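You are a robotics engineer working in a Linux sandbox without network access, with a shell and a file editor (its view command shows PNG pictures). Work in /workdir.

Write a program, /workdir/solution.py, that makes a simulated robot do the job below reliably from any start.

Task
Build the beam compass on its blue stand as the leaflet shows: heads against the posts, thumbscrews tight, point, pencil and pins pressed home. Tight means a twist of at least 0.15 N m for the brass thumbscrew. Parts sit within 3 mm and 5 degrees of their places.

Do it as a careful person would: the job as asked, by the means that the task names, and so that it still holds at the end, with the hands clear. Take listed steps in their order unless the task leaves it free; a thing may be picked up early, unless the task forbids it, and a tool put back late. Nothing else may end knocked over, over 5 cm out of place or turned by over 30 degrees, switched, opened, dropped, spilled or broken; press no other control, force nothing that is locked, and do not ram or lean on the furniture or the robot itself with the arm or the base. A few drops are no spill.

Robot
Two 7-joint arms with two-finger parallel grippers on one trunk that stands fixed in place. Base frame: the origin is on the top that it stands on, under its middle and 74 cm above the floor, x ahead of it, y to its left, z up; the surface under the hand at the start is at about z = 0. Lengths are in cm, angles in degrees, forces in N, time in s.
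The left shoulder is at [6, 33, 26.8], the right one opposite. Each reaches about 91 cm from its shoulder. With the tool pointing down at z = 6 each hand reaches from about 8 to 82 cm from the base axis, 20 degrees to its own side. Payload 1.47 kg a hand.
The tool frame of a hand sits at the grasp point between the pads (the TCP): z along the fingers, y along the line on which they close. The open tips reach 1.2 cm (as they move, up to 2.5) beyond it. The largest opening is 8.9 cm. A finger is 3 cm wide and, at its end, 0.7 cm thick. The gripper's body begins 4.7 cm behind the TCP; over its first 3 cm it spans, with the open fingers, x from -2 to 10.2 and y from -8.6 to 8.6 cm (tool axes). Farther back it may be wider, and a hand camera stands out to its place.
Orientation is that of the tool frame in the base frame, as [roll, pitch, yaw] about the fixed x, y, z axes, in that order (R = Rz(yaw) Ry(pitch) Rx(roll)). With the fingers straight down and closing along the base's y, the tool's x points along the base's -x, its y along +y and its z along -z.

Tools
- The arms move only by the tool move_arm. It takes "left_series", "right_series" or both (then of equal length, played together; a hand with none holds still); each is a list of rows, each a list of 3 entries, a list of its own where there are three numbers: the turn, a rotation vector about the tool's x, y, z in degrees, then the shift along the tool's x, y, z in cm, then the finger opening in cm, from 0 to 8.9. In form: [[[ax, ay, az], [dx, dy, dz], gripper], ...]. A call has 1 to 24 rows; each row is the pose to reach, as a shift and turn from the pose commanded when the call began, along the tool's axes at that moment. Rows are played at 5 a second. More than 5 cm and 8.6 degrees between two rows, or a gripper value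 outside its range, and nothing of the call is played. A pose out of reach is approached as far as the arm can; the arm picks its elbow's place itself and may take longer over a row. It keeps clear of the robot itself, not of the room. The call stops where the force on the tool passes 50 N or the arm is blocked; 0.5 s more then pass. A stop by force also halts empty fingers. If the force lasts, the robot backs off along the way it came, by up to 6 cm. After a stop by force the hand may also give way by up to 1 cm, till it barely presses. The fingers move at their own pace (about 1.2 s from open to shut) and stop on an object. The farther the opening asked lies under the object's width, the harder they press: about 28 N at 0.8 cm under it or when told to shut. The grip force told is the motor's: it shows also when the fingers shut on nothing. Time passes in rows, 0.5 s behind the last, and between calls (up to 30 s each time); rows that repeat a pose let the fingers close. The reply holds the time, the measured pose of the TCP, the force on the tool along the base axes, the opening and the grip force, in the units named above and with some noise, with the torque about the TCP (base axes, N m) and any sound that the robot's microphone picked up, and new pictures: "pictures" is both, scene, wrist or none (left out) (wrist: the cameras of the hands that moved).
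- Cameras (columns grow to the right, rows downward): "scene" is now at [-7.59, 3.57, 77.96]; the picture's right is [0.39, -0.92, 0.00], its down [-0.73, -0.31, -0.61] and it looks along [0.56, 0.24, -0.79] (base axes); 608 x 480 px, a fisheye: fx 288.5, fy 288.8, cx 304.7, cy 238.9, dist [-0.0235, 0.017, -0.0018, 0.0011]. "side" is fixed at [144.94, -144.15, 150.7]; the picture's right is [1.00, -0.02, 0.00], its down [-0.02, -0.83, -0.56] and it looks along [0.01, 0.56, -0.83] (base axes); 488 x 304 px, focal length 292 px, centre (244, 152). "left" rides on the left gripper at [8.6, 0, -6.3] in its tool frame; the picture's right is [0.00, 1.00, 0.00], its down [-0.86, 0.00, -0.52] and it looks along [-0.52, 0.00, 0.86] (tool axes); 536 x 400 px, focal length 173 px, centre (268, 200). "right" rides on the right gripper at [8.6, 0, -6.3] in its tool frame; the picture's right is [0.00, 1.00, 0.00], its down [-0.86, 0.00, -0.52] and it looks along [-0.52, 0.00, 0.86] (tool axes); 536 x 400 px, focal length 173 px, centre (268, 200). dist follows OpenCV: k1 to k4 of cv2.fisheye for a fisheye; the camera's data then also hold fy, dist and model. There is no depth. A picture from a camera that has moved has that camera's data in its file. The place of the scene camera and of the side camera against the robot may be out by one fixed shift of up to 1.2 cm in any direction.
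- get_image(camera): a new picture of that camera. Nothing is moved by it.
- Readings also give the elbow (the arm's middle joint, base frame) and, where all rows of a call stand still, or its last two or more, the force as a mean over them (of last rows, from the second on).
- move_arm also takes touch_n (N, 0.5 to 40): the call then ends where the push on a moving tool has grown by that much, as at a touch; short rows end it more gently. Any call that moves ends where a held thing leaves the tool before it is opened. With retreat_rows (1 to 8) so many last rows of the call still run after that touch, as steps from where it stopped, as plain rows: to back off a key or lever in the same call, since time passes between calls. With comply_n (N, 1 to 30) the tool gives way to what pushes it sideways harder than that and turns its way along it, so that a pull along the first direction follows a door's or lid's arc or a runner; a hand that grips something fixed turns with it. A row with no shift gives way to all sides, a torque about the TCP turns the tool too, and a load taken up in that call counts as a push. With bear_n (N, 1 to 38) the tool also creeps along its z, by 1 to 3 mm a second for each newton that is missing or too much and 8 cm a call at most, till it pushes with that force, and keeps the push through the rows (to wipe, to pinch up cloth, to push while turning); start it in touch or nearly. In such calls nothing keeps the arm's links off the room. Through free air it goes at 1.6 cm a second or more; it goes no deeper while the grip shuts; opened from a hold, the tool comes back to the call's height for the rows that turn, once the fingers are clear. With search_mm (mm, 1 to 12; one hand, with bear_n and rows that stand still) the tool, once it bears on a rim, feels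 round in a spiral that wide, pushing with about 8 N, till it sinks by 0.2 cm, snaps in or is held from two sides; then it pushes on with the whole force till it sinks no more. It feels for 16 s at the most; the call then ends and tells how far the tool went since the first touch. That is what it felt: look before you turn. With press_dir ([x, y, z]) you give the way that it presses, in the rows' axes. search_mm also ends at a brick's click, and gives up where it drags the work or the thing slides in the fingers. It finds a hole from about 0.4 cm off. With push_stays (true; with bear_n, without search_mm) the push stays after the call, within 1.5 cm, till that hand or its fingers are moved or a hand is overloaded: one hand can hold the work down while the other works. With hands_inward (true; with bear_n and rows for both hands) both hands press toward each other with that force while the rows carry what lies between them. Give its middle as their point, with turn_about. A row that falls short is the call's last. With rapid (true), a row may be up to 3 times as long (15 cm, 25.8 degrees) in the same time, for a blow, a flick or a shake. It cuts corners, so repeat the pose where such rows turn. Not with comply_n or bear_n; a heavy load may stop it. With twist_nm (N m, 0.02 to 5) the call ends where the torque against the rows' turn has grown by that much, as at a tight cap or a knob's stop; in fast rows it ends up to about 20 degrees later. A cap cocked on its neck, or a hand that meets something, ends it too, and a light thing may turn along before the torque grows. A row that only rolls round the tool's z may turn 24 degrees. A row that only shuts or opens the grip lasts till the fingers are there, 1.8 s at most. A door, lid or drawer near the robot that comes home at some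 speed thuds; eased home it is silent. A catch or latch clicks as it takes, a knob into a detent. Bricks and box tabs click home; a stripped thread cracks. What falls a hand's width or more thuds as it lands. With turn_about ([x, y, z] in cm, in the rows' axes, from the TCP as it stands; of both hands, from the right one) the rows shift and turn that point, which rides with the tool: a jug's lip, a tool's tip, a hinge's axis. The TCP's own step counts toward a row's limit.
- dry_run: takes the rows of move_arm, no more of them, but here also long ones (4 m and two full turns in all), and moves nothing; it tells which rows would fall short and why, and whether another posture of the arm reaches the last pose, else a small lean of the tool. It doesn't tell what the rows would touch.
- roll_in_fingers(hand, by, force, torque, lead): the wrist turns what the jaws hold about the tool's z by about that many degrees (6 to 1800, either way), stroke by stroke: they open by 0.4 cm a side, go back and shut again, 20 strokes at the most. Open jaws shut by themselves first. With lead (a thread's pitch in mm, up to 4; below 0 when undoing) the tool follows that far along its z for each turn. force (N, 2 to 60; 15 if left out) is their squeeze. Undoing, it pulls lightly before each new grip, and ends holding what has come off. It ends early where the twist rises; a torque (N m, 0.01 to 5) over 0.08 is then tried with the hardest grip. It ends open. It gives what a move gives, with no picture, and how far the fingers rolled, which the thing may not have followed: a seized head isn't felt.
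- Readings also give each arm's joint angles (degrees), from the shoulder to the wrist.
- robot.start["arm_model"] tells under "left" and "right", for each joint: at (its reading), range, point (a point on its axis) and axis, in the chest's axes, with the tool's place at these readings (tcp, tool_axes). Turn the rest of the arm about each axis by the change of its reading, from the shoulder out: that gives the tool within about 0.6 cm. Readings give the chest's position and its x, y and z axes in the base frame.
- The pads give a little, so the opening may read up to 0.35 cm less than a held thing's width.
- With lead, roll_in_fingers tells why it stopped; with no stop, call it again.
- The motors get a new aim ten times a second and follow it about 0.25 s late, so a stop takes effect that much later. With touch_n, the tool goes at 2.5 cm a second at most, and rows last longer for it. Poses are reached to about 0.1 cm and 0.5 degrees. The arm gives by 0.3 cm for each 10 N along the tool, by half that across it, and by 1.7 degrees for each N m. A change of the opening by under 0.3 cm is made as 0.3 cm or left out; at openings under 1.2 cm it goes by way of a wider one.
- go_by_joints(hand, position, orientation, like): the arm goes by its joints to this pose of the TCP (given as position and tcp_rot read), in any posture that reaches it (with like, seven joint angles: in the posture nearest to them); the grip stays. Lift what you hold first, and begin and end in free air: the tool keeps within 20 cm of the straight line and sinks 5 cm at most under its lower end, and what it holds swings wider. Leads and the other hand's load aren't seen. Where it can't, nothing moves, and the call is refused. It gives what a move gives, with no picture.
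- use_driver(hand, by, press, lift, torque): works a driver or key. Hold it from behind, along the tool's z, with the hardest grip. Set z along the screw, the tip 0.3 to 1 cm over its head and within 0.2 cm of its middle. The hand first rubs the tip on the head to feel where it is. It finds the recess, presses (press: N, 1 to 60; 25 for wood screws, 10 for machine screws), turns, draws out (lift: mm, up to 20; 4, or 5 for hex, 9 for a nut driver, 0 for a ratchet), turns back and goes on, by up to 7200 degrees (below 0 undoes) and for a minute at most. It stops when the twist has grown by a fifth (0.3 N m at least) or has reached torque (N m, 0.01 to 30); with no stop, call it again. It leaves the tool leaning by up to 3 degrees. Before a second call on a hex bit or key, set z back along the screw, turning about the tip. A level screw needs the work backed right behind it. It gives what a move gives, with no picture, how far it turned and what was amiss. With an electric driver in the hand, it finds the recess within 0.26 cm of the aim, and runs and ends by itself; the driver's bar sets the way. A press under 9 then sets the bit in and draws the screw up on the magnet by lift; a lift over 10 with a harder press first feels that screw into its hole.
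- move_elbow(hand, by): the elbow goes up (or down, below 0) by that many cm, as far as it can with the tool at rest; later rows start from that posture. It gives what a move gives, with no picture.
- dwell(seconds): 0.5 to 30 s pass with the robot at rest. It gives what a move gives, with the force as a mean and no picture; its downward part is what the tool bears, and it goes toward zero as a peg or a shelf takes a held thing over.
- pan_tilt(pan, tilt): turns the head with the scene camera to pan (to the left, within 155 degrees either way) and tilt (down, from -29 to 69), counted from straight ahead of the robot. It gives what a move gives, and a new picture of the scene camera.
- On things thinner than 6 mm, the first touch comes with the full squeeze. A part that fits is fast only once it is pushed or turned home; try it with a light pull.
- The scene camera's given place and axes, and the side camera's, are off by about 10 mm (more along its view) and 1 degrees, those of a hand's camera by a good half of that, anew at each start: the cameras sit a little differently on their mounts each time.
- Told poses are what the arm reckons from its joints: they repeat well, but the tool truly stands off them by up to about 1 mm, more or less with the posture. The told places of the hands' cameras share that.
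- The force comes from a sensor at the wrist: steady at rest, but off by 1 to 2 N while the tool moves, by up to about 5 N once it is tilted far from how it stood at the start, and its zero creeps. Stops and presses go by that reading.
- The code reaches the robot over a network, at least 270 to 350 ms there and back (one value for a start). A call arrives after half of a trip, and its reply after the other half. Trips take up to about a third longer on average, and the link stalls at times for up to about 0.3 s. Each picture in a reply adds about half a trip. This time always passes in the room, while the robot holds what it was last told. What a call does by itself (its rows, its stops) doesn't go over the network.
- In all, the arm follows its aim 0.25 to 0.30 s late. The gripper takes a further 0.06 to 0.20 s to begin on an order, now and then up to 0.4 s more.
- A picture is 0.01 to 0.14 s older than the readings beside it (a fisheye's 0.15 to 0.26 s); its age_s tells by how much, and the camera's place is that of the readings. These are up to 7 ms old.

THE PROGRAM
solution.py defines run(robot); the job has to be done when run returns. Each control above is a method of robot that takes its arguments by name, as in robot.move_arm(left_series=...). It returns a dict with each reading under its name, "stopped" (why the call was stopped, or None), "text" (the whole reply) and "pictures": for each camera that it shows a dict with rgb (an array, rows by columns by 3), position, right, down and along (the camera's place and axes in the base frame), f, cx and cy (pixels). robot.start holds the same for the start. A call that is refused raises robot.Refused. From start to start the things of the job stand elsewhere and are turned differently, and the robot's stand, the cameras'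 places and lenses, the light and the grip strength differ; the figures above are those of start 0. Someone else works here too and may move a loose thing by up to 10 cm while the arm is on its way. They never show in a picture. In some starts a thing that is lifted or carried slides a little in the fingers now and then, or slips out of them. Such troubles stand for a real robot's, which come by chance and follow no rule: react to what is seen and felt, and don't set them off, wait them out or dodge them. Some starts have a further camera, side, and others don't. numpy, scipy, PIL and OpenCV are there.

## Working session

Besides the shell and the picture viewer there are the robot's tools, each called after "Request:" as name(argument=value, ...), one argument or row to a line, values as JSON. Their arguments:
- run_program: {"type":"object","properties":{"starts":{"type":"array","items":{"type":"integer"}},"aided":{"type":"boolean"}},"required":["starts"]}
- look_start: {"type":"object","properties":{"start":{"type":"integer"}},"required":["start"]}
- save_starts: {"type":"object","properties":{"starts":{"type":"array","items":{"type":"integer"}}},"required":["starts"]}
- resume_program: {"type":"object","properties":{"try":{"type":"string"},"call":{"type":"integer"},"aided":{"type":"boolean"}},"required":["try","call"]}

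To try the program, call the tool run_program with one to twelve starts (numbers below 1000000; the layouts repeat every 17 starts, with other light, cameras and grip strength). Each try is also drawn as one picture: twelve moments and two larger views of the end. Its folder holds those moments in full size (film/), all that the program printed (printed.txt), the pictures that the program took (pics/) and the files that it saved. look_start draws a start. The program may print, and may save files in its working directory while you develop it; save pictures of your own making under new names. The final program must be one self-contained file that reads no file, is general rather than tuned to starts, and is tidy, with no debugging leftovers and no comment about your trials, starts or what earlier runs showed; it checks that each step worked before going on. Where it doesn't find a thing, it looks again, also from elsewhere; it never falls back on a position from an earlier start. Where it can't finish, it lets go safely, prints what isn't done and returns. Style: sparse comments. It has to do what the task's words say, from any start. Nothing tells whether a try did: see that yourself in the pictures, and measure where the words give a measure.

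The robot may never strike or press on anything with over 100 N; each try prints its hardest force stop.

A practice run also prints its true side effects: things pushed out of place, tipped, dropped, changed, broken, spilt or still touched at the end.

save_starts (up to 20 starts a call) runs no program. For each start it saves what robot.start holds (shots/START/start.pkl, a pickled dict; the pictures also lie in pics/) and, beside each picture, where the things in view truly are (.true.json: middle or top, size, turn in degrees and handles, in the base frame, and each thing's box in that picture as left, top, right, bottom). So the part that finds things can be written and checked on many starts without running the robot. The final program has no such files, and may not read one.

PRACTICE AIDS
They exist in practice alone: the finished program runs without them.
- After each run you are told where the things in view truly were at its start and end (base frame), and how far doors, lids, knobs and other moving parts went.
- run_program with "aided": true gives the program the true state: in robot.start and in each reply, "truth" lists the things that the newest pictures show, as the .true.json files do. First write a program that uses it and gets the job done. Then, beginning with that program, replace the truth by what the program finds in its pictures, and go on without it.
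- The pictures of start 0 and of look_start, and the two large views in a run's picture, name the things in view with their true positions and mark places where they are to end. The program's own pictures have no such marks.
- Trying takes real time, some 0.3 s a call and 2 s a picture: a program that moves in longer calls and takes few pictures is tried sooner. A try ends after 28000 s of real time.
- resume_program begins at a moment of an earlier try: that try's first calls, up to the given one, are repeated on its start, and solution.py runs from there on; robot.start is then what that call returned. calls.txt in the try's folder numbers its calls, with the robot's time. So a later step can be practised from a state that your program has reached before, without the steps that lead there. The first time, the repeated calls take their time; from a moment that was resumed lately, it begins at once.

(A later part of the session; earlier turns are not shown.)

View /workdir/v/a.png

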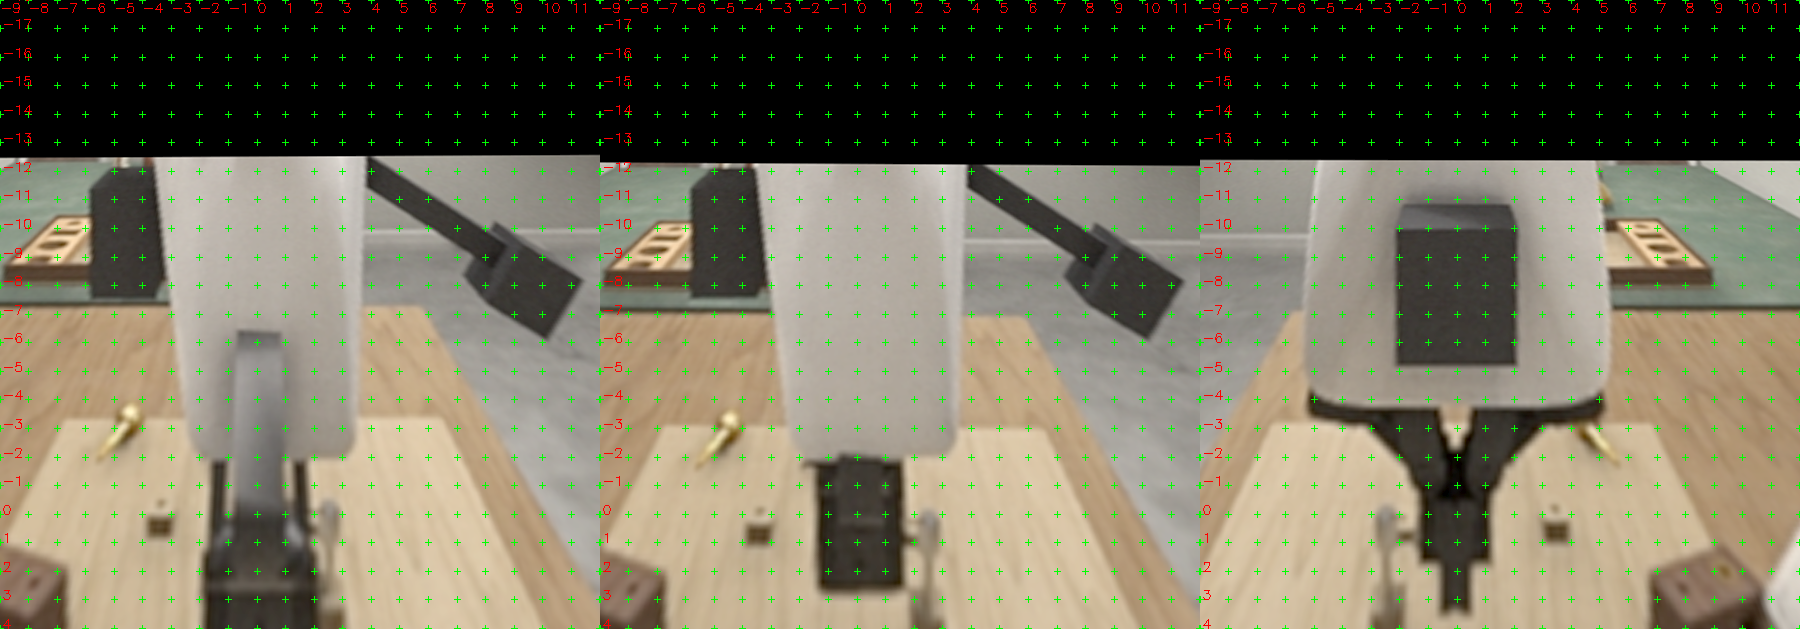

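```bash
mkdir -p /workdir/src; cd /workdir/src; cat > a_geom.py <<'E'
"""Builds the beam compass: beam, heads, thumbscrews, point and pencil, pins.

Lengths are in cm and angles in degrees. A pose is a 4x4 matrix in the base frame.
"""
import itertools
import math

import cv2
import numpy as np
from scipy.spatial.transform import Rotation

X, Y, Z = np.eye(3)


class Trouble(Exception):
    """A step did not work out; it may be tried again."""


# ---------------------------------------------------------------- poses

def shift(x=0., y=0., z=0.):
    pose = np.eye(4)
    pose[:3, 3] = x, y, z
    return pose


def turn(vector):
    pose = np.eye(4)
    pose[:3, :3] = cv2.Rodrigues(np.radians(np.asarray(vector, float)))[0]
    return pose


def down(yaw, tilt=0., roll=0.):
    """Fingers down, camera toward yaw; tilt raises the camera's side."""
    return turn(Z * yaw) @ turn(X * 180) @ turn(Y * tilt) @ turn(X * roll)


def inverse(pose):
    return np.linalg.inv(pose)


def place(pose, points):
    return np.asarray(points, float) @ pose[:3, :3].T + pose[:3, 3]


def step_to(start, goal):
    """Turn and shift from start to goal, along the axes of start."""
    step = inverse(start) @ goal
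    return Rotation.from_matrix(step[:3, :3]).as_rotvec(degrees=True), step[:3, 3]


def line(start, goal, cm, degrees):
    spin, move = step_to(start, goal)
    count = max(1, math.ceil(norm(move) / cm), math.ceil(norm(spin) / degrees))
    return [start @ shift(*move * k / count) @ turn(spin * k / count) for k in range(1, count + 1)]


def euler(pose):
    yaw = azimuth(pose[:3, 0])
    rest = turn(Z * -yaw) @ pose
    return [math.degrees(math.atan2(-rest[1, 2], rest[1, 1])), math.degrees(math.atan2(-rest[2, 0], rest[0, 0])), yaw]


def norm(vectors):
    return np.linalg.norm(vectors, axis=-1)


def unit(vectors):
    return vectors / np.maximum(norm(vectors), 1e-9)[..., None]


def azimuth(vector):
    return math.degrees(math.atan2(vector[1], vector[0]))


def angle(a, b):
    return math.degrees(math.acos(np.clip(unit(a) @ unit(b), -1, 1)))


def wrap(degrees):
    return (degrees + 180) % 360 - 180


def block(pose, low, high):
    """An obstacle: the pose of its middle and its half sizes."""
    low, high = np.array(low, float), np.array(high, float)
    return pose @ shift(*(low + high) / 2), np.abs(high - low) / 2


def clearance(balls, blocks):
    """Least gap between balls (..., n, 4: middle and radius) and blocks."""
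    least = np.full(balls.shape[:-2], 20.)
    for pose, half in blocks:
        out = np.abs((balls[..., :3] - pose[:3, 3]) @ pose[:3, :3]) - half
        gap = norm(np.maximum(out, 0)) + np.minimum(out.max(-1), 0) - balls[..., 3]
        least = np.minimum(least, gap.min(-1))
    return least


def carry(poses, balls):
    """Balls (n, 4) of a frame, at each of its poses (..., 4, 4)."""
    middles = balls[:, :3] @ np.swapaxes(poses[..., :3, :3], -1, -2) + poses[..., None, :3, 3]
    return np.concatenate([middles, np.broadcast_to(balls[:, 3:], middles.shape[:-1] + (1,))], -1)


E
cat > b_arm.py <<'E'
# ---------------------------------------------------------------- arms

OPEN = 8.9
# Balls (ahead, inward, up, radius) round links 1 to 6, from the shoulder, with all joints at zero.
LINKS = [[(0, 6.5, 0, 6.2), (4.9, 10.9, 0, 1.7), (-4.9, 10.9, 0, 1.7)],
         [(0, 6.2, 5, 6.4), (0, 5.5, 10, 6.4), (0, 3, 15, 6), (0, 0, 20, 5.5)],
         [(2, 0, 27, 7.5)],
         [(4, 0, 33, 8), (0, 0, 41, 6.5), (-2.5, 0, 48, 5.5)],
         [(-2.5, 0, 55, 5.5), (-2.5, 0, 63.6, 7)],
         [(-10.1, 0, 63.6, 5.5), (-10.1, 0, 70, 4.5)]]
PALM = [(0, 2.5, -7.3, 3.2), (0, -2.5, -7.3, 3.2), (0, 1.5, -12, 4.3), (0, -1.5, -12, 4.3), (0, 0, -16, 4.8),
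        (-3.8, 0, -10, 2.7), (9, 0, -7.4, 3), (6, 0, -10.5, 1.6)]


def tip(opening):
    """How far the fingertips reach beyond the TCP."""
    return math.sqrt(5.5 ** 2 - (opening / 2 - .9) ** 2) - 2.95


def hand_balls(opening):
    half, end = opening / 2, tip(opening)
    outline = [(.3, .3, .35), (.3, 1.1, .35), (.6, 2.2, .65), (.7, 3.4, .8), (1.4, 4.8, 1), (2.4, 6.3, 1.2), (3.4, 7.6, 1.4)]
    fingers = [(x * (1.6 - r), y * (half + out), end - back, r)
               for out, back, r in outline for y in (-1, 1) for x in ((-1, -.5, 0, .5, 1) if r < .5 else (-1, 0, 1))]
    return np.array(fingers + PALM)


class Chain:
    """Kinematics of one arm, for many postures at once."""

    def __init__(self, model, chest):
        self.low, self.high = np.array(model['range'], float).T
        self.points, self.axes = np.array(model['point']) + chest, unit(np.array(model['axis'], float))
        self.tool = shift(*np.array(model['tcp']) + chest)
        self.tool[:3, :3] = Rotation.from_matrix(np.array(model['tool_axes']).T).as_matrix()
        self.twists = np.zeros((7, 4, 4))
        self.twists[:, :3, :3] = np.cross(np.eye(3), self.axes[:, None])
        self.twists[:, :3, 3] = np.cross(self.points, self.axes)
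        self.zero = np.array(model['at'], float)
        upright = self.links(np.zeros(7))
        shoulder = place(upright[0], self.points[1])
        mirror = np.array([1, -np.sign(shoulder[1]), 1, 1])
        self.balls = [carry(inverse(link) @ shift(*shoulder), np.array(balls) * mirror)
                      for link, balls in zip(upright, LINKS)]

    def links(self, joints):
        angles = np.radians(joints - self.zero)[..., None, None]
        frames = np.eye(4) + np.sin(angles) * self.twists + (1 - np.cos(angles)) * (self.twists @ self.twists)
        for k in range(1, 7):
            frames[..., k, :, :] = frames[..., k - 1, :, :] @ frames[..., k, :, :]
        return frames

    def pose(self, joints):
        return self.links(joints)[..., 6, :, :] @ self.tool

    def body(self, joints):
        frames = self.links(joints)
        return np.concatenate([carry(frames[..., k, :, :], balls) for k, balls in enumerate(self.balls)], -2)

    def solve(self, pose, joints, rounds):
        """Least joint motion toward the pose; also tells which postures got there."""
        joints = joints.copy()
        for _ in range(rounds):
            frames = self.links(joints)
            tool = frames[:, 6] @ self.tool
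            axes = np.einsum('nkij,kj->nki', frames[..., :3, :3], self.axes)
            points = np.einsum('nkij,kj->nki', frames[..., :3, :3], self.points) + frames[..., :3, 3]
            spin = np.cross(tool[:, :3, :3], pose[:3, :3], axisa=1, axisb=0).sum(1) / 2
            error = np.hstack([pose[:3, 3] - tool[:, :3, 3], 20 * spin])
            jacobian = np.concatenate([np.cross(axes, tool[:, None, :3, 3] - points), 20 * axes], -1)
            square = np.swapaxes(jacobian, 1, 2) @ jacobian + .3 * np.eye(6)
            change = np.degrees(jacobian @ np.linalg.solve(square, error[..., None]))[..., 0]
            joints += change / np.maximum(1, np.abs(change).max(1) / 25)[:, None]
        return joints, np.abs(self.pose(joints) - pose).max((1, 2)) < .02

    def postures(self, pose, near):
        seeds = [[j1, j2, j3, 115, j5, j6, j7]
                 for j1, j2, j3 in ((20, 0, 0), (45, -5, -25), (70, -20, -50), (95, -35, -70), (120, -45, -80),
                                    (145, -45, -100), (60, 30, -45), (85, 30, -75))
                 for j5, j6 in ((0, 70), (90, 80), (-90, 80), (0, -40)) for j7 in (-120, 0, 120)]
        joints, good = self.solve(pose, np.array(seeds + [near], float), 30)
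        joints = wrap(joints[good])
        joints = joints[self.margin(joints) > 3]
        return joints[np.unique(np.round(joints / 12), axis=0, return_index=True)[1]]

    def margin(self, joints):
        return np.minimum(joints - self.low, self.high - joints).min(-1)


class Arm:
    def __init__(self, robot, side, world):
        self.robot, self.side, self.world = robot, side, world
        self.sign = 1 if side == 'left' else -1
        self.chain = Chain(robot.start['arm_model'][side], np.array(robot.start['chest position']))
        self.opening, self.load, self.other, self.camera = OPEN, np.zeros((0, 4)), None, np.eye(4)
        self.read(robot.start)

    def read(self, reply):
        self.reply = reply
        self.pose = shift(*reply[self.side + '_position'])
        self.pose[:3, :3] = Rotation.from_euler('xyz', reply[self.side + '_tcp_rot'], degrees=True).as_matrix()
        self.joints = np.array(reply[self.side + '_joint angles'], float)
        self.force = np.array(reply[self.side + '_contact_force'], float)
        self.width = reply[self.side + '_width']
        return reply

    def play(self, poses, **options):
        rows = []
        for pose in poses:
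            spin, move = step_to(self.pose, pose)
            rows.append([spin.tolist(), move.tolist(), self.opening])
        return self.read(self.robot.move_arm(**{self.side + '_series': rows}, **options))['stopped']

    def move(self, goal, cm=3., hold=1, **options):
        """Straight to the goal; tells why it stopped early, if it did."""
        while True:
            poses = line(self.pose, goal, cm, 7.5) + [goal] * hold
            stopped = self.play(poses[:24], **options)
            if stopped or len(poses) <= 24:
                return stopped

    def go(self, goal, cm=3.):
        stopped = self.move(goal, cm)
        if stopped:
            raise Trouble(f'the {self.side} hand was stopped: {stopped}')

    def settle(self, goal, cm=2.):
        for _ in range(3):
            self.go(goal, cm)
            spin, move = step_to(self.pose, goal)
            if norm(move) < .035 and norm(spin) < .25:
                return
        if norm(move) > .3 or norm(spin) > 2:
            raise Trouble(f'the {self.side} hand falls short of its aim')

    def grip(self, opening):
        rows = 2 + math.ceil(abs(opening - self.width) * .7)
        self.opening = float(opening)
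        self.play([self.pose] * rows)

    def balls(self, joints):
        hand = np.vstack([hand_balls(self.opening), self.load])
        return np.concatenate([self.chain.body(joints), carry(self.chain.pose(joints), hand)], -2)

    def obstacles(self):
        other = self.other.balls(self.other.joints)
        return self.world.blocks() + [(shift(*ball[:3]), np.full(3, ball[3])) for ball in other if ball[3] > 1.3]

    def strain(self, joints, blocks):
        """Cost of postures: near a joint's limit, folded up, or close to something."""
        room = clearance(self.chain.body(joints), blocks)
        margin = self.chain.margin(joints)
        return (np.maximum(0, 25 - margin) ** 2 / 8 + np.maximum(0, joints[..., 3] - 145) / 2
                + 8 * np.maximum(0, 4 - room) ** 2 + 1000 * ((room < 0) | (margin < 4)))

    def follow(self, joints, poses, blocks):
        """Postures along straight moves through the poses, and the worst cost on the way."""
        track, lost = [joints], np.zeros(len(joints), bool)
        for start, goal in zip(poses, poses[1:]):
            for pose in line(start, goal, 4, 12):
                joints, good = self.chain.solve(pose, joints, 4)
                track.append(joints)
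                lost |= ~good
        track = np.array(track)
        return track, self.strain(track, blocks).max(0) + 1000 * lost

    def options(self, poses, blocks):
        """Postures at the first pose from which the others can be reached, best first."""
        joints = self.chain.postures(poses[0], self.joints)
        if not len(joints):
            return joints, np.zeros(0)
        cost = self.follow(joints, poses, blocks)[1] + np.abs(joints[:, 1] + 20) / 10 + 15 * (joints[:, 5] < 15)
        order = np.argsort(cost)
        return joints[order], cost[order]

    def effort(self, *poses):
        return min(self.options(poses, self.obstacles())[1], default=1000.)

    def reach(self, *poses, detours=2):
        """Through free air to the first pose, in a posture that suits the moves to the others."""
        blocks = self.obstacles()
        joints, cost = self.options(poses, blocks)
        if not len(joints) or cost[0] >= 1000:
            raise Trouble(f'the {self.side} arm has no posture for a move')
        hand = np.vstack([hand_balls(self.opening), self.load])
        needed = min(1.5, clearance(carry(np.array([self.pose, poses[0]]), hand), blocks).min() - .1)
        straight = np.array(line(self.pose, poses[0], 1.5, 6))
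        if (clearance(carry(straight, hand), blocks).min() > needed
                and self.follow(self.joints[None], (self.pose,) + poses, blocks)[1][0] < cost[0] + 6):
            return self.go(poses[0], 4.)
        joints, cost = joints[cost < cost[0] + 40][:16], cost[cost < cost[0] + 40][:16]
        track = self.joints + np.linspace(0, 1, 25)[:, None, None] * (joints - self.joints)
        room = clearance(self.chain.body(track), blocks)
        free = ((room.min(0) > min(1, room[0, 0] - .3))
                & (clearance(carry(self.chain.pose(track), hand), blocks).min(0) > needed))
        cost = cost + np.abs(joints - self.joints).max(1) / 15 + 4 * np.maximum(0, 3 - room[3:].min(0)) ** 2
        for posture in joints[free][np.argsort(cost[free])][:3]:
            try:
                self.read(self.robot.go_by_joints(hand=self.side, position=poses[0][:3, 3].tolist(),
                                                  orientation=euler(poses[0]), like=posture.tolist()))
            except self.robot.Refused:
                continue
            if self.reply['stopped']:
                raise Trouble(f'the {self.side} arm was stopped: {self.reply["stopped"]}')
            return
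        if not detours:
            raise Trouble(f'the {self.side} arm finds no free way')
        if detours == 2:
            self.go(shift(z=np.clip(24 - self.pose[2, 3], 0, 10)) @ self.pose)
        else:
            self.reach(shift(z=np.clip(30 - poses[0][2, 3], 0, 12)) @ poses[0], *poses, detours=0)
            return self.go(poses[0])
        self.reach(*poses, detours=detours - 1)

    def park(self):
        self.reach(shift(40, 38 * self.sign, 28) @ down(0))


E
cd /workdir; cat > dev/t_plan.py <<'E'
import pickle,time,numpy as np
exec(open('src/a_geom.py').read()+open('src/b_arm.py').read())
np.set_printoptions(suppress=True,precision=1,linewidth=200)
class W:
    def __init__(s,half,yl=0): s.b=[block(np.eye(4),(-50,-99,-9),(99,99,.9)),block(shift(26.8,yl,.9)@turn(Y*-30),(-.4,-half,0),(0,half,29.8)),block(np.eye(4),(-50,73,0),(99,99,99)),block(np.eye(4),(-50,-99,0),(-22,99,99))]
    def blocks(s): return s.b
class Rb: pass
r=Rb(); r.start=pickle.load(open('shots/1/start.pkl','rb'))
print([round(tip(w),2) for w in (0,1.2,2.4,3.5,8.9)])
for half in (26.5,21,16):
  w=W(half); R=Arm(r,'right',w); L=Arm(r,'left',w); R.other=L; L.other=R; print('half',half)
  for name,ps in [('beam far',[shift(55.5,9,16)@down(90),shift(55.5,9,3.7)@down(90)]),('beam far-',[shift(55.5,9,16)@down(-90),shift(55.5,9,3.7)@down(-90)]),('beam mid',[shift(54,0,16)@down(90),shift(54,0,3.7)@down(90)]),('beam mid-',[shift(54,0,16)@down(-90),shift(54,0,3.7)@down(-90)]),
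    ('put',[shift(39,5,16)@down(90),shift(39,5,9)@down(90)]),('put-',[shift(39,5,16)@down(-90),shift(39,5,9)@down(-90)]),('head',[shift(40,-14,16)@down(90),shift(40,-14,9)@down(90),shift(40,-5,9)@down(90)]),
    ('head near',[shift(30,-15,16)@down(20),shift(30,-15,4)@down(20)]),('near180',[shift(33,-35,16)@down(180),shift(33,-35,4)@down(180)]),('hor',[shift(39,-10,16)@down(120,90),shift(39,-10,10)@down(120,90)]),('hor2',[shift(39,-20,16)@down(120,90),shift(39,-20,10)@down(120,90)]),('t70',[shift(39,-20,16)@down(60,70),shift(39,-20,10)@down(60,70)])]:
    t=time.time(); b=w.blocks(); q,c=R.options(ps,b)
    if len(q): tr=R.follow(q[:1],ps,b)[0]; print(name,len(q),q[0],c[0].round(1),clearance(R.chain.body(tr),b).min().round(1),round(time.time()-t,2))
    else: print(name,'none')
E
python3 dev/t_plan.py
```

```text
[2.48, 2.54, 2.54, 2.48, 1.25]
half 26.5
beam far 28 [-155.   -41.5 -156.6   72.   -16.3   69.7  -41.2] 12.2 4.5 0.02
beam far- 28 [-156.4  -41.9 -154.3   72.   -17.9   70.   139.6] 8.3 4.7 0.02
beam mid 27 [ 66.7  30.7 -39.8  94.4  21.5  62.8 -69.1] 5.1 4.1 0.02
beam mid- 27 [ 65.3  30.1 -37.9  94.5  20.3  62.4 111.6] 5.0 4.0 0.02
put 40 [ 47.9  10.5   1.2 115.7  -0.3  53.8 -40.8] 3.0 4.2 0.02
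put- 36 [ 48.7  10.5   0.4 115.7  -0.1  53.8 139.1] 3.0 4.2 0.02
head 42 [ 91.3 -20.3 -59.9 138.9 -21.9  53.6 -43.6] 0.0 7.6 0.03
head near 43 [102.3 -57.7 -58.7 151.9 -48.4  74.7  57.6] 10.4 8.1 0.02
near180 39 [ 86.9 -29.4 -72.3 136.1 146.7 -58.4  36.1] 15.9 7.3 0.02
hor 32 [ 141.8  -38.7 -138.5  123.1   49.4   86.1 -145.1] 3.2 3.6 0.02
hor2 31 [ 132.2  -38.9 -142.2  120.    39.5   95.9 -145.4] 3.2 3.6 0.02
t70 52 [  79.8  -62.3 -113.6  154.6 -128.4  -16.8   25.7] 24.1 3.8 0.02
half 21
beam far 28 [ 67.6  47.4 -44.3  71.   32.4  73.9 -65.9] 10.5 3.3 0.02
beam far- 28 [-156.4  -41.9 -154.3   72.   -17.9   70.   139.6] 8.3 9.1 0.02
beam mid 27 [ 44.8  25.4 -12.3  95.1   6.1  60.1 -59.4] 4.5 4.0 0.02
beam mid- 27 [ 44.1  25.3 -11.4  95.1   5.6  60.1 120.9] 4.6 4.0 0.02
put 40 [ 47.9  10.5   1.2 115.7  -0.3  53.8 -40.8] 3.0 6.1 0.02
put- 36 [-76.3 -19.3 120.9 115.1  19.9  56.4 124.7] 1.7 3.6 0.02
head 42 [ 91.3 -20.3 -59.9 138.9 -21.9  53.6 -43.6] 0.0 10.9 0.03
head near 43 [102.3 -57.7 -58.7 151.9 -48.4  74.7  57.6] 10.4 8.9 0.02
near180 39 [ 86.9 -29.4 -72.3 136.1 146.7 -58.4  36.1] 15.9 10.5 0.03
hor 32 [ 141.8  -38.7 -138.5  123.1   49.4   86.1 -145.1] 3.2 3.6 0.02
hor2 31 [ 132.2  -38.9 -142.2  120.    39.5   95.9 -145.4] 3.2 3.6 0.02
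t70 52 [  79.8  -62.3 -113.6  154.6 -128.4  -16.8   25.7] 24.1 3.8 0.02
half 16
beam far 28 [ 37.7  39.3   3.9  72.4  -2.7  68.3 -48.3] 5.9 4.7 0.02
beam far- 28 [ 41.9  39.3  -2.4  72.5   1.6  68.3 129.5] 5.9 4.8 0.02
beam mid 27 [ 31.9  25.    3.1  95.1  -1.5  59.9 -54.5] 4.5 6.4 0.02
beam mid- 27 [ 38.   25.   -4.2  95.2   2.   59.9 123.2] 4.5 6.7 0.02
put 40 [ 47.9  10.5   1.2 115.7  -0.3  53.8 -40.8] 3.0 9.3 0.02
put- 36 [-76.3 -19.3 120.9 115.1  19.9  56.4 124.7] 0.1 8.2 0.02
head 42 [ 91.3 -20.3 -59.9 138.9 -21.9  53.6 -43.6] 0.0 14.4 0.02
head near 43 [102.3 -57.7 -58.7 151.9 -48.4  74.7  57.6] 10.4 8.9 0.02
near180 39 [ 86.9 -29.4 -72.3 136.1 146.7 -58.4  36.1] 15.9 14.3 0.02
hor 32 [ 141.8  -38.7 -138.5  123.1   49.4   86.1 -145.1] 3.2 3.6 0.02
hor2 31 [ 132.2  -38.9 -142.2  120.    39.5   95.9 -145.4] 3.2 3.6 0.02
t70 52 [  79.8  -62.3 -113.6  154.6 -128.4  -16.8   25.7] 24.1 3.8 0.02
```

```bash
cd /workdir; python3 - <<'E'
s=open('src/b_arm.py').read()
s=s.replace("joints = joints[self.margin(joints) > 3]","joints = joints[(self.margin(joints) > 3) & (joints[:, 0] > 15)]")
open('src/b_arm.py','w').write(s)
E
cat > dev/xworld.py <<'E'
import pickle
np.set_printoptions(suppress=True, precision=2, linewidth=200)
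class XWorld:
    def __init__(s, yc, yl):
        s.S = S = shift(39, yc, 0); I = np.eye(4)
        s.b = [block(I,(-50,-99,-9),(99,99,.9)),block(shift(26.8,yl,.9)@turn(Y*-30),(-.4,-22,0),(0,22,29.8)),block(I,(-50,73,0),(99,99,99)),block(I,(-50,-99,0),(-22,99,99)),
               block(S,(-4,-15,0),(5,15,2.1)),block(S,(-1.5,-12.7,0),(4.5,12.7,5.7)),block(S,(-1.5,-9,0),(1.5,9,8.2))]
        for k in (-1,1): s.b += [block(S@shift(9.5,23*k),(-.9,-.9,0),(.9,.9,8.9)), block(S@shift(-.5,31*k),(-.8,-.8,0),(.8,.8,2.7))]
    def blocks(s): return s.b
def truth(r, word, near=None):
    ts=[t for t in r['truth'] if word in t['name']]
    if near is not None: ts.sort(key=lambda t: norm(np.array(t['centre'])-near))
    return ts[0] if ts else None
def show(tag, a):
    r=a.reply; print(tag, 't', r['time'], a.pose[:3,3], np.array(euler(a.pose)), 'F', a.force, 'M', r[a.side+'_moment'], 'w', a.width, r[a.side+'_gripper_force'], r['stopped'] or '', '|', r['text'].split('\n')[0][:150])
def setup(robot, yc, yl):
    w=XWorld(yc,yl); L,R=Arm(robot,'left',w),Arm(robot,'right',w); L.other,R.other=R,L
    return w,L,R
LOG=[]
def snap(robot, a, tag, words=()):
    r=robot.get_image(camera=a.side); LOG.append(dict(tag=tag,side=a.side,pose=a.pose.copy(),width=a.width,pic=r['pictures'][a.side],truth=r.get('truth')))
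    pickle.dump(LOG,open('log.pkl','wb'))
    for t in r.get('truth') or []:
        if any(w in t['name'] for w in words): print('   ',tag,t['name'],t['centre'],t['yaw'],t['tilt'])
    return r
E
cat > dev/x1.py <<'E'
def run(robot):
    w,L,R=setup(robot,5,-1.1); S=w.S
    L.park(); R.park(); show('park',R)
    g=shift(54,5,1.8+.3+2.53)@down(90); put=S@shift(0,0,6.4+.3+2.53)@down(90)
    R.opening=4; R.reach(shift(z=10)@g, g, shift(z=10)@g, shift(z=5)@put, put); show('over',R); print(R.joints)
    snap(robot,R,'overbeam',['beam'])
    R.settle(g); show('at',R); R.grip(0); show('grip',R); snap(robot,R,'gripbeam',['beam'])
    R.go(shift(z=10)@g); show('lift',R); R.settle(shift(z=3)@put); show('overput',R); snap(robot,R,'overput',['beam'])
    for k in range(1,14):
        R.move(shift(z=2.4-.2*k)@put,cm=.2); show('lower',R)
        if R.force[2]>6: break
    snap(robot,R,'put',['beam'])
    R.grip(4); R.go(shift(z=6)@put); snap(robot,R,'putup',['beam'])
    for a,c,az in ((R,(31.6,-18.9),20),(L,(31.0,30.6),2)):
        s=a.sign
        H=shift(*c,.9)@turn(Z*az); G=shift(0,.4*s,1.0+2.25)@down(-90*s)
        end=S@shift(1.25,10.5*s,5.7); start=shift(0,8.5*s,0)@end
        a.opening=7.5; a.reach(shift(z=10)@H@G,H@G); show('overhead',a); snap(robot,a,'overhead',['head'])
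        a.settle(H@G); a.grip(0); show('grip',a); a.go(shift(z=10)@H@G); snap(robot,a,'lifthead',['head'])
        a.reach(shift(z=6)@start@G,start@G,end@G); a.settle(start@G); show('start',a); snap(robot,a,'start',['head','beam'])
        for k in range(1,20):
            a.move(shift(0,-s*k*.5,0)@start@G if k<17 else shift(0,-s*(8+(k-16)*.2),0)@start@G,cm=.25); show('slide',a)
            if abs(a.force[1])>12: break
        snap(robot,a,'slid',['head','beam'])
        a.grip(7.5); a.go(shift(z=8)@a.pose); snap(robot,a,'headup',['head','beam']); a.park()
E
cat src/a_geom.py src/b_arm.py dev/xworld.py dev/x1.py > solution.py
```

```text
(no output)
```

Request:
run_program(
  starts=[2],
  aided=true,
)

```text
start 2: the program crashed; ended at 1 s after 1 calls; force stops 0; side effects: none; picture: runs/007_start2/film.png
truly, at the start (base frame, cm): compass beam middle [54.0, 5.0, 2.7], turned 90.0 degrees; dark sliding head middle [31.6, -18.9, 2.7], turned 110.0 degrees; red sliding head middle [31.0, 30.6, 2.7], turned 92.0 degrees; brass thumbscrew middle [33.7, -33.5, 1.7], turned 166.0 degrees; steel centre point middle [48.5, -18.0, 4.9], turned 90.0 degrees; black stop pin middle [41.4, -32.3, 1.5], turned -144.0 degrees; brass thumbscrew middle [37.3, 41.5, 1.7], turned 75.0 degrees; blue pencil stub middle [48.6, 28.0, 4.9], turned 90.0 degrees; black stop pin middle [47.6, 42.3, 1.5], turned -176.0 degrees; compass stand middle [39.5, 5.0, 4.6], turned 90.0 degrees; compass leaflet middle [17.0, -1.1, 13.3], turned 91.0 degrees; compass board middle [44.5, 5.0, 2.2], turned 90.0 degrees
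truly, at the end (base frame, cm): compass beam middle [54.0, 5.0, 2.7], turned 90.0 degrees; dark sliding head middle [31.6, -18.9, 2.7], turned 110.0 degrees; red sliding head middle [31.0, 30.6, 2.7], turned 92.0 degrees; brass thumbscrew middle [33.7, -33.5, 1.7], turned 166.0 degrees; steel centre point middle [48.5, -18.0, 4.9], turned 90.0 degrees; black stop pin middle [41.4, -32.3, 1.5], turned -144.0 degrees; brass thumbscrew middle [37.3, 41.5, 1.7], turned 75.0 degrees; blue pencil stub middle [48.6, 28.0, 4.9], turned 90.0 degrees; black stop pin middle [47.6, 42.3, 1.5], turned -176.0 degrees; compass stand middle [39.5, 5.0, 4.6], turned 90.0 degrees; compass leaflet middle [17.0, -1.1, 13.3], turned 91.0 degrees; compass board middle [44.5, 5.0, 2.2], turned 90.0 degrees
Traceback (most recent call last):
  File "solution.py", line 351, in run
    L.park(); R.park(); show('park',R)
    ~~~~~~^^
  File "solution.py", line 321, in park
    self.reach(shift(40, 38 * self.sign, 28) @ down(0))
    ~~~~~~~~~~^^^^^^^^^^^^^^^^^^^^^^^^^^^^^^^^^^^^^^^^^
  File "solution.py", line 318, in reach
    self.reach(*poses, detours=detours - 1)
    ~~~~~~~~~~^^^^^^^^^^^^^^^^^^^^^^^^^^^^^
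  File "solution.py", line 316, in reach
    self.reach(shift(z=np.clip(30 - poses[0][2, 3], 0, 12)) @ poses[0], *poses, detours=0)
    ~~~~~~~~~~^^^^^^^^^^^^^^^^^^^^^^^^^^^^^^^^^^^^^^^^^^^^^^^^^^^^^^^^^^^^^^^^^^^^^^^^^^^^
  File "solution.py", line 312, in reach
    raise Trouble(f'the {self.side} arm finds no free way')
<run_path>.Trouble: the left arm finds no free way
```

```bash
cd /workdir; python3 - <<'E'
s=open('src/b_arm.py').read()
s=s.replace("""        room = clearance(self.chain.body(track), blocks)
        free = ((room.min(0) > min(1, room[0, 0] - .3))
""","""        body = self.chain.body(track)
        room, shoulder = clearance(body, blocks), clearance(body[..., :len(LINKS[0]), :], blocks).min(0)
        free = ((room.min(0) > np.minimum(min(1, room[0, 0] - .3), shoulder - .3))
""")
open('src/b_arm.py','w').write(s)
E
cat > dev/fake.py <<'E'
class Fake:
    class Refused(Exception): pass
    def __init__(s,n):
        s.start=pickle.load(open(f'shots/{n}/start.pkl','rb')); s.st=dict(s.start); s.t=0
        s.ch={k:Chain(s.start['arm_model'][k],np.array(s.start['chest position'])) for k in ('left','right')}
        s.q={k:np.array(s.start[k+'_joint angles'],float) for k in s.ch}
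        s.out()
    def out(s):
        for k in s.ch:
            T=s.ch[k].pose(s.q[k]); s.st.update({k+'_position':T[:3,3].tolist(),k+'_tcp_rot':euler(T),k+'_joint angles':s.q[k].tolist()})
        s.st['stopped']=None; s.st['text']=''; return dict(s.st)
    def move_arm(s,**kw):
        for k in s.ch:
            if k+'_series' in kw:
                T0=s.ch[k].pose(s.q[k])
                for w,d,g in kw[k+'_series']: s.q[k]=s.ch[k].solve(T0@shift(*d)@turn(w),s.q[k][None],6)[0][0]
                s.st[k+'_width']=g
        return s.out()
    def go_by_joints(s,hand,position,orientation,like):
        print('   jump',hand,s.q[hand].round(),np.round(like)); s.q[hand]=np.array(like); return s.out()
    def get_image(s,camera): return s.out()
E
cat src/a_geom.py src/b_arm.py dev/xworld.py dev/fake.py > /tmp/t.py; cat >> /tmp/t.py <<'E'
for n,yl in ((2,-1.1),(0,0),(6,2.8),(3,-1.1),(11,-5.3),(8,-2.3)):
    print(n); r=Fake(n); w,L,R=setup(r,5,yl); L.park(); R.park(); print(L.joints,R.joints)
E
python3 /tmp/t.py; cat src/a_geom.py src/b_arm.py dev/xworld.py dev/x1.py > solution.py
```

```text
2
   jump left [-12. -12.  -9. 117.  -2.  75. 160.] [ 126.   34. -144.  133.   20.   77.  -27.]
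   jump right [  43.    2.    4.   91.   -0.   86. -133.] [ 32. -32. -33. 133. -17.  76.   8.]
[ 126.2    33.95 -143.79  132.67   19.82   76.65  -27.29] [ 32.39 -32.24 -32.82 132.86 -17.35  75.73   8.19]
0
   jump left [  63.   56. -112.  108.   50.   97.  126.] [ 32. -32. -33. 133. -17.  76.   8.]
   jump right [  57.  -31.  -45.  126.  -22.   78. -159.] [ 32. -32. -33. 133. -17.  76.   8.]
[ 32.39 -32.18 -32.85 132.79 -17.35  75.73   8.16] [ 32.42 -32.19 -32.82 132.79 -17.34  75.75   8.19]
6
   jump left [  55.  -46.  -30.  125.  -21.   96. -150.] [ 37. -34. -36. 133. -20.  77.  11.]
   jump right [ -38.   38.   54.   81.  -31.   76. -162.] [ 26. -30. -28. 133. -14.  75.   5.]
[ 37.27 -33.98 -36.31 132.59 -19.88  76.72  10.67] [ 25.69 -30.24 -27.76 132.99 -14.07  74.75   5.  ]
3
   jump left [  64.  -41.  -39.  134.  -24.   81. -144.] [ 26. -30. -28. 133. -14.  75.   5.]
   jump right [   6.    5.   23.  106.   -2.   70. -151.] [ 126.   34. -144.  133.   20.   77.  -27.]
[ 25.65 -30.25 -27.73 133.01 -14.06  74.74   5.  ] [ 126.19   33.95 -143.78  132.63   19.83   76.68  -27.28]
11
   jump left [  84.  -49.  -57.  124.  -39.   89. -140.] [ 17. -28. -21. 133. -10.  74.   1.]
   jump right [  45.   -8.  -16.  116.   -2.   72. -150.] [ 44. -37. -41. 132. -24.  78.  14.]
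[ 16.95 -28.41 -20.85 133.27 -10.17  73.79   1.29] [ 44.15 -37.09 -41.02 132.26 -23.83  78.49  14.44]
8
   jump left [  57.  -45.  -32.  129.  -22.   91. -148.] [ 26. -30. -28. 133. -14.  75.   5.]
   jump right [  31.    1.    4.   96.   -0.   83. -146.] [ 37. -34. -36. 133. -20.  77.  11.]
[ 25.65 -30.2  -27.71 133.   -14.03  74.71   5.01] [ 37.28 -33.97 -36.34 132.58 -19.89  76.72  10.64]
```

```bash
cd /workdir; python3 - <<'E'
s=open('src/b_arm.py').read()
s=s.replace("""        cost = self.follow(joints, poses, blocks)[1] + np.abs(joints[:, 1] + 20) / 10 + 15 * (joints[:, 5] < 15)
""","""        cost = (self.follow(joints, poses, blocks)[1] + (np.abs(joints[:, 0] - 80) + np.abs(joints[:, 2] + 55)) / 15
                + 15 * (joints[:, 5] < 15))
""")
s=s.replace("4 * np.maximum(0, 3 - room[3:].min(0)) ** 2","4 * np.maximum(0, np.minimum(3, shoulder) - room.min(0)) ** 2")
s=s.replace("""        if (clearance(carry(straight, hand), blocks).min() > needed
                and self.follow(self.joints[None], (self.pose,) + poses, blocks)[1][0] < cost[0] + 6):""","""        if (clearance(carry(straight, hand), blocks).min() > needed and self.joints[0] > 15
                and self.follow(self.joints[None], (self.pose,) + poses, blocks)[1][0] < cost[0] + 4):""")
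open('src/b_arm.py','w').write(s)
E
cat src/a_geom.py src/b_arm.py dev/xworld.py dev/fake.py > /tmp/t.py; cat >> /tmp/t.py <<'E'
for n,yl in ((2,-1.1),(0,0),(6,2.8),(3,-1.1),(11,-5.3),(8,-2.3)):
    print(n); r=Fake(n); w,L,R=setup(r,5,yl); L.park(); R.park()
E
python3 /tmp/t.py; cat src/a_geom.py src/b_arm.py dev/xworld.py dev/x1.py > solution.py
```

```text
2
   jump left [-12. -12.  -9. 117.  -2.  75. 160.] [ 82. -71. -53. 128. -51. 104.  42.]
   jump right [  43.    2.    4.   91.   -0.   86. -133.] [ 79. -67. -53. 129. -48. 101.  39.]
0
   jump left [  63.   56. -112.  108.   50.   97.  126.] [ 77. -64. -53. 129. -47.  99.  38.]
   jump right [  57.  -31.  -45.  126.  -22.   78. -159.] [ 79. -67. -53. 129. -48. 101.  39.]
6
   jump left [  55.  -46.  -30.  125.  -21.   96. -150.] [ 79. -67. -53. 129. -48. 101.  39.]
   jump right [ -38.   38.   54.   81.  -31.   76. -162.] [ 79. -67. -53. 129. -48. 101.  39.]
3
   jump left [  64.  -41.  -39.  134.  -24.   81. -144.] [ 79. -67. -53. 129. -48. 101.  39.]
   jump right [   6.    5.   23.  106.   -2.   70. -151.] [ 79. -67. -53. 129. -48. 101.  39.]
11
   jump left [  84.  -49.  -57.  124.  -39.   89. -140.] [ 79. -67. -53. 129. -48. 101.  39.]
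   jump right [  45.   -8.  -16.  116.   -2.   72. -150.] [ 79. -67. -53. 129. -48. 101.  39.]
8
   jump left [  57.  -45.  -32.  129.  -22.   91. -148.] [ 79. -67. -53. 129. -48. 101.  39.]
   jump right [  31.    1.    4.   96.   -0.   83. -146.] [ 79. -67. -53. 129. -48. 101.  39.]
```

Request:
run_program(
  starts=[2],
  aided=true,
)

```text
start 2: the program ran to its end; ended at 138 s after 84 calls; force stops 0; side effects: none; picture: runs/008_start2/film.png
truly, at the start (base frame, cm): compass beam middle [54.0, 5.0, 2.7], turned 90.0 degrees; dark sliding head middle [31.6, -18.9, 2.7], turned 110.0 degrees; red sliding head middle [31.0, 30.6, 2.7], turned 92.0 degrees; brass thumbscrew middle [33.7, -33.5, 1.7], turned 166.0 degrees; steel centre point middle [48.5, -18.0, 4.9], turned 90.0 degrees; black stop pin middle [41.4, -32.3, 1.5], turned -144.0 degrees; brass thumbscrew middle [37.3, 41.5, 1.7], turned 75.0 degrees; blue pencil stub middle [48.6, 28.0, 4.9], turned 90.0 degrees; black stop pin middle [47.6, 42.3, 1.5], turned -176.0 degrees; compass stand middle [39.5, 5.0, 4.6], turned 90.0 degrees; compass leaflet middle [17.0, -1.1, 13.3], turned 91.0 degrees; compass board middle [44.5, 5.0, 2.2], turned 90.0 degrees
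truly, at the end (base frame, cm): compass beam middle [39.0, 13.9, 7.7], turned 90.0 degrees; dark sliding head middle [38.9, -10.4, 2.4], turned 177.0 degrees; red sliding head middle [42.2, 31.3, 2.4], turned -88.0 degrees; brass thumbscrew middle [33.7, -33.5, 1.7], turned 166.0 degrees; steel centre point middle [48.5, -17.9, 4.9], turned 90.0 degrees; black stop pin middle [41.4, -32.3, 1.5], turned -144.0 degrees; brass thumbscrew middle [37.3, 41.5, 1.7], turned 75.0 degrees; blue pencil stub middle [48.6, 28.0, 4.9], turned 90.0 degrees; black stop pin middle [47.6, 42.3, 1.5], turned -176.0 degrees; compass stand middle [39.5, 7.3, 4.6], turned 90.0 degrees; compass board middle [44.5, 5.0, 2.2], turned 90.0 degrees
27.4  | time: 85.4
slide t 87.0 [40.26 -8.34  8.96] [179.9  -0.2  89.8] F [-0.2 -0.2 -0.7] M [0.03, -0.02, 0.0] w 5.28 27.4  | time: 87.0
slide t 88.5 [40.22 -7.98  8.94] [179.7   0.2  90.3] F [-0.1 -0.4 -0.3] M [0.05, -0.03, 0.0] w 5.28 27.4  | time: 88.5
slide t 90.2 [40.28 -7.29  8.98] [-179.6    0.    89.8] F [-0.2 -0.2 -0.4] M [0.02, -0.02, -0.01] w 5.28 27.0  | time: 90.2
slide t 91.7 [40.25 -7.08  8.98] [179.8  -0.   90. ] F [ 0.2 -3.   0.5] M [0.03, -0.1, -0.07] w 5.28 27.4  | time: 91.7
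slide t 93.3 [40.31 -6.53  9.04] [179.9   0.1  90. ] F [-1.5 -6.9  4.8] M [-0.05, -0.03, 0.03] w 5.28 27.6  | time: 93.3
slide t 94.8 [40.32 -6.2   9.06] [179.9   0.1  90.1] F [ 0.4 -7.5  6.5] M [-0.05, 0.04, 0.08] w 5.28 27.7  | time: 94.8
slide t 96.2 [40.3  -5.98  9.04] [-179.9   -0.3   90. ] F [ 0.3 -7.6  8. ] M [0.02, 0.04, 0.03] w 5.28 27.5  | time: 96.2
slide t 97.4 [40.3  -5.93  9.05] [-179.7    0.6   89.8] F [  0.5 -11.1  11.2] M [-0.09, 0.03, 0.14] w 5.28 27.3  | time: 97.4
    slid compass beam [39.0, 12.2, 7.8] 90.0 3
    slid dark sliding head [40.3, -5.5, 7.6] 90.0 1
    slid red sliding head [31.0, 30.7, 2.7] 92.0 0
    headup compass beam [39.0, 12.2, 7.8] 90.0 3
    headup dark sliding head [38.9, -10.4, 2.4] 177.0 90
    headup red sliding head [31.0, 30.7, 2.7] 92.0 0
overhead t 109.7 [30.97 31.   14.1 ] [-180.     0.1  -87.9] F [0.1 0.1 0.2] M [0.0, 0.01, -0.01] w 7.47 0.2  | time: 109.7
    overhead dark sliding head [38.9, -10.4, 2.4] 177.0 90
    overhead red sliding head [31.0, 30.7, 2.7] 92.0 0
grip t 118.1 [30.92 31.06  4.16] [-180.     0.1  -87.8] F [ 0.1 -0.1  0.4] M [0.01, 0.0, -0.01] w 5.28 27.1  | time: 118.1
    lifthead dark sliding head [38.9, -10.4, 2.4] 177.0 90
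    lifthead red sliding head [31.0, 30.6, 12.7] 92.0 0
start t 126.5 [40.28 24.34  9.  ] [-179.8   -0.1  -89.8] F [ 1.9  9.4 16.1] M [-0.08, 0.09, -0.07] w 5.28 27.7  | time: 126.5
    start compass beam [39.0, 14.5, 12.6] 91.0 44
    start dark sliding head [38.9, -10.4, 2.4] 166.0 90
    start red sliding head [40.3, 24.1, 7.8] 90.0 6
slide t 128.4 [40.22 23.98  8.91] [-179.8    0.2  -90. ] F [ 0.5 12.2 16.8] M [-0.03, 0.28, -0.16] w 5.28 27.3  | time: 128.4
    slid compass beam [39.0, 14.0, 12.6] 91.0 44
    slid dark sliding head [38.9, -10.4, 2.4] 167.0 90
    slid red sliding head [40.2, 23.7, 7.8] 90.0 6
    headup compass beam [39.0, 13.9, 7.7] 90.0 3
    headup dark sliding head [38.9, -10.4, 2.4] 177.0 90
    headup red sliding head [42.2, 31.3, 2.4] -88.0 90
```

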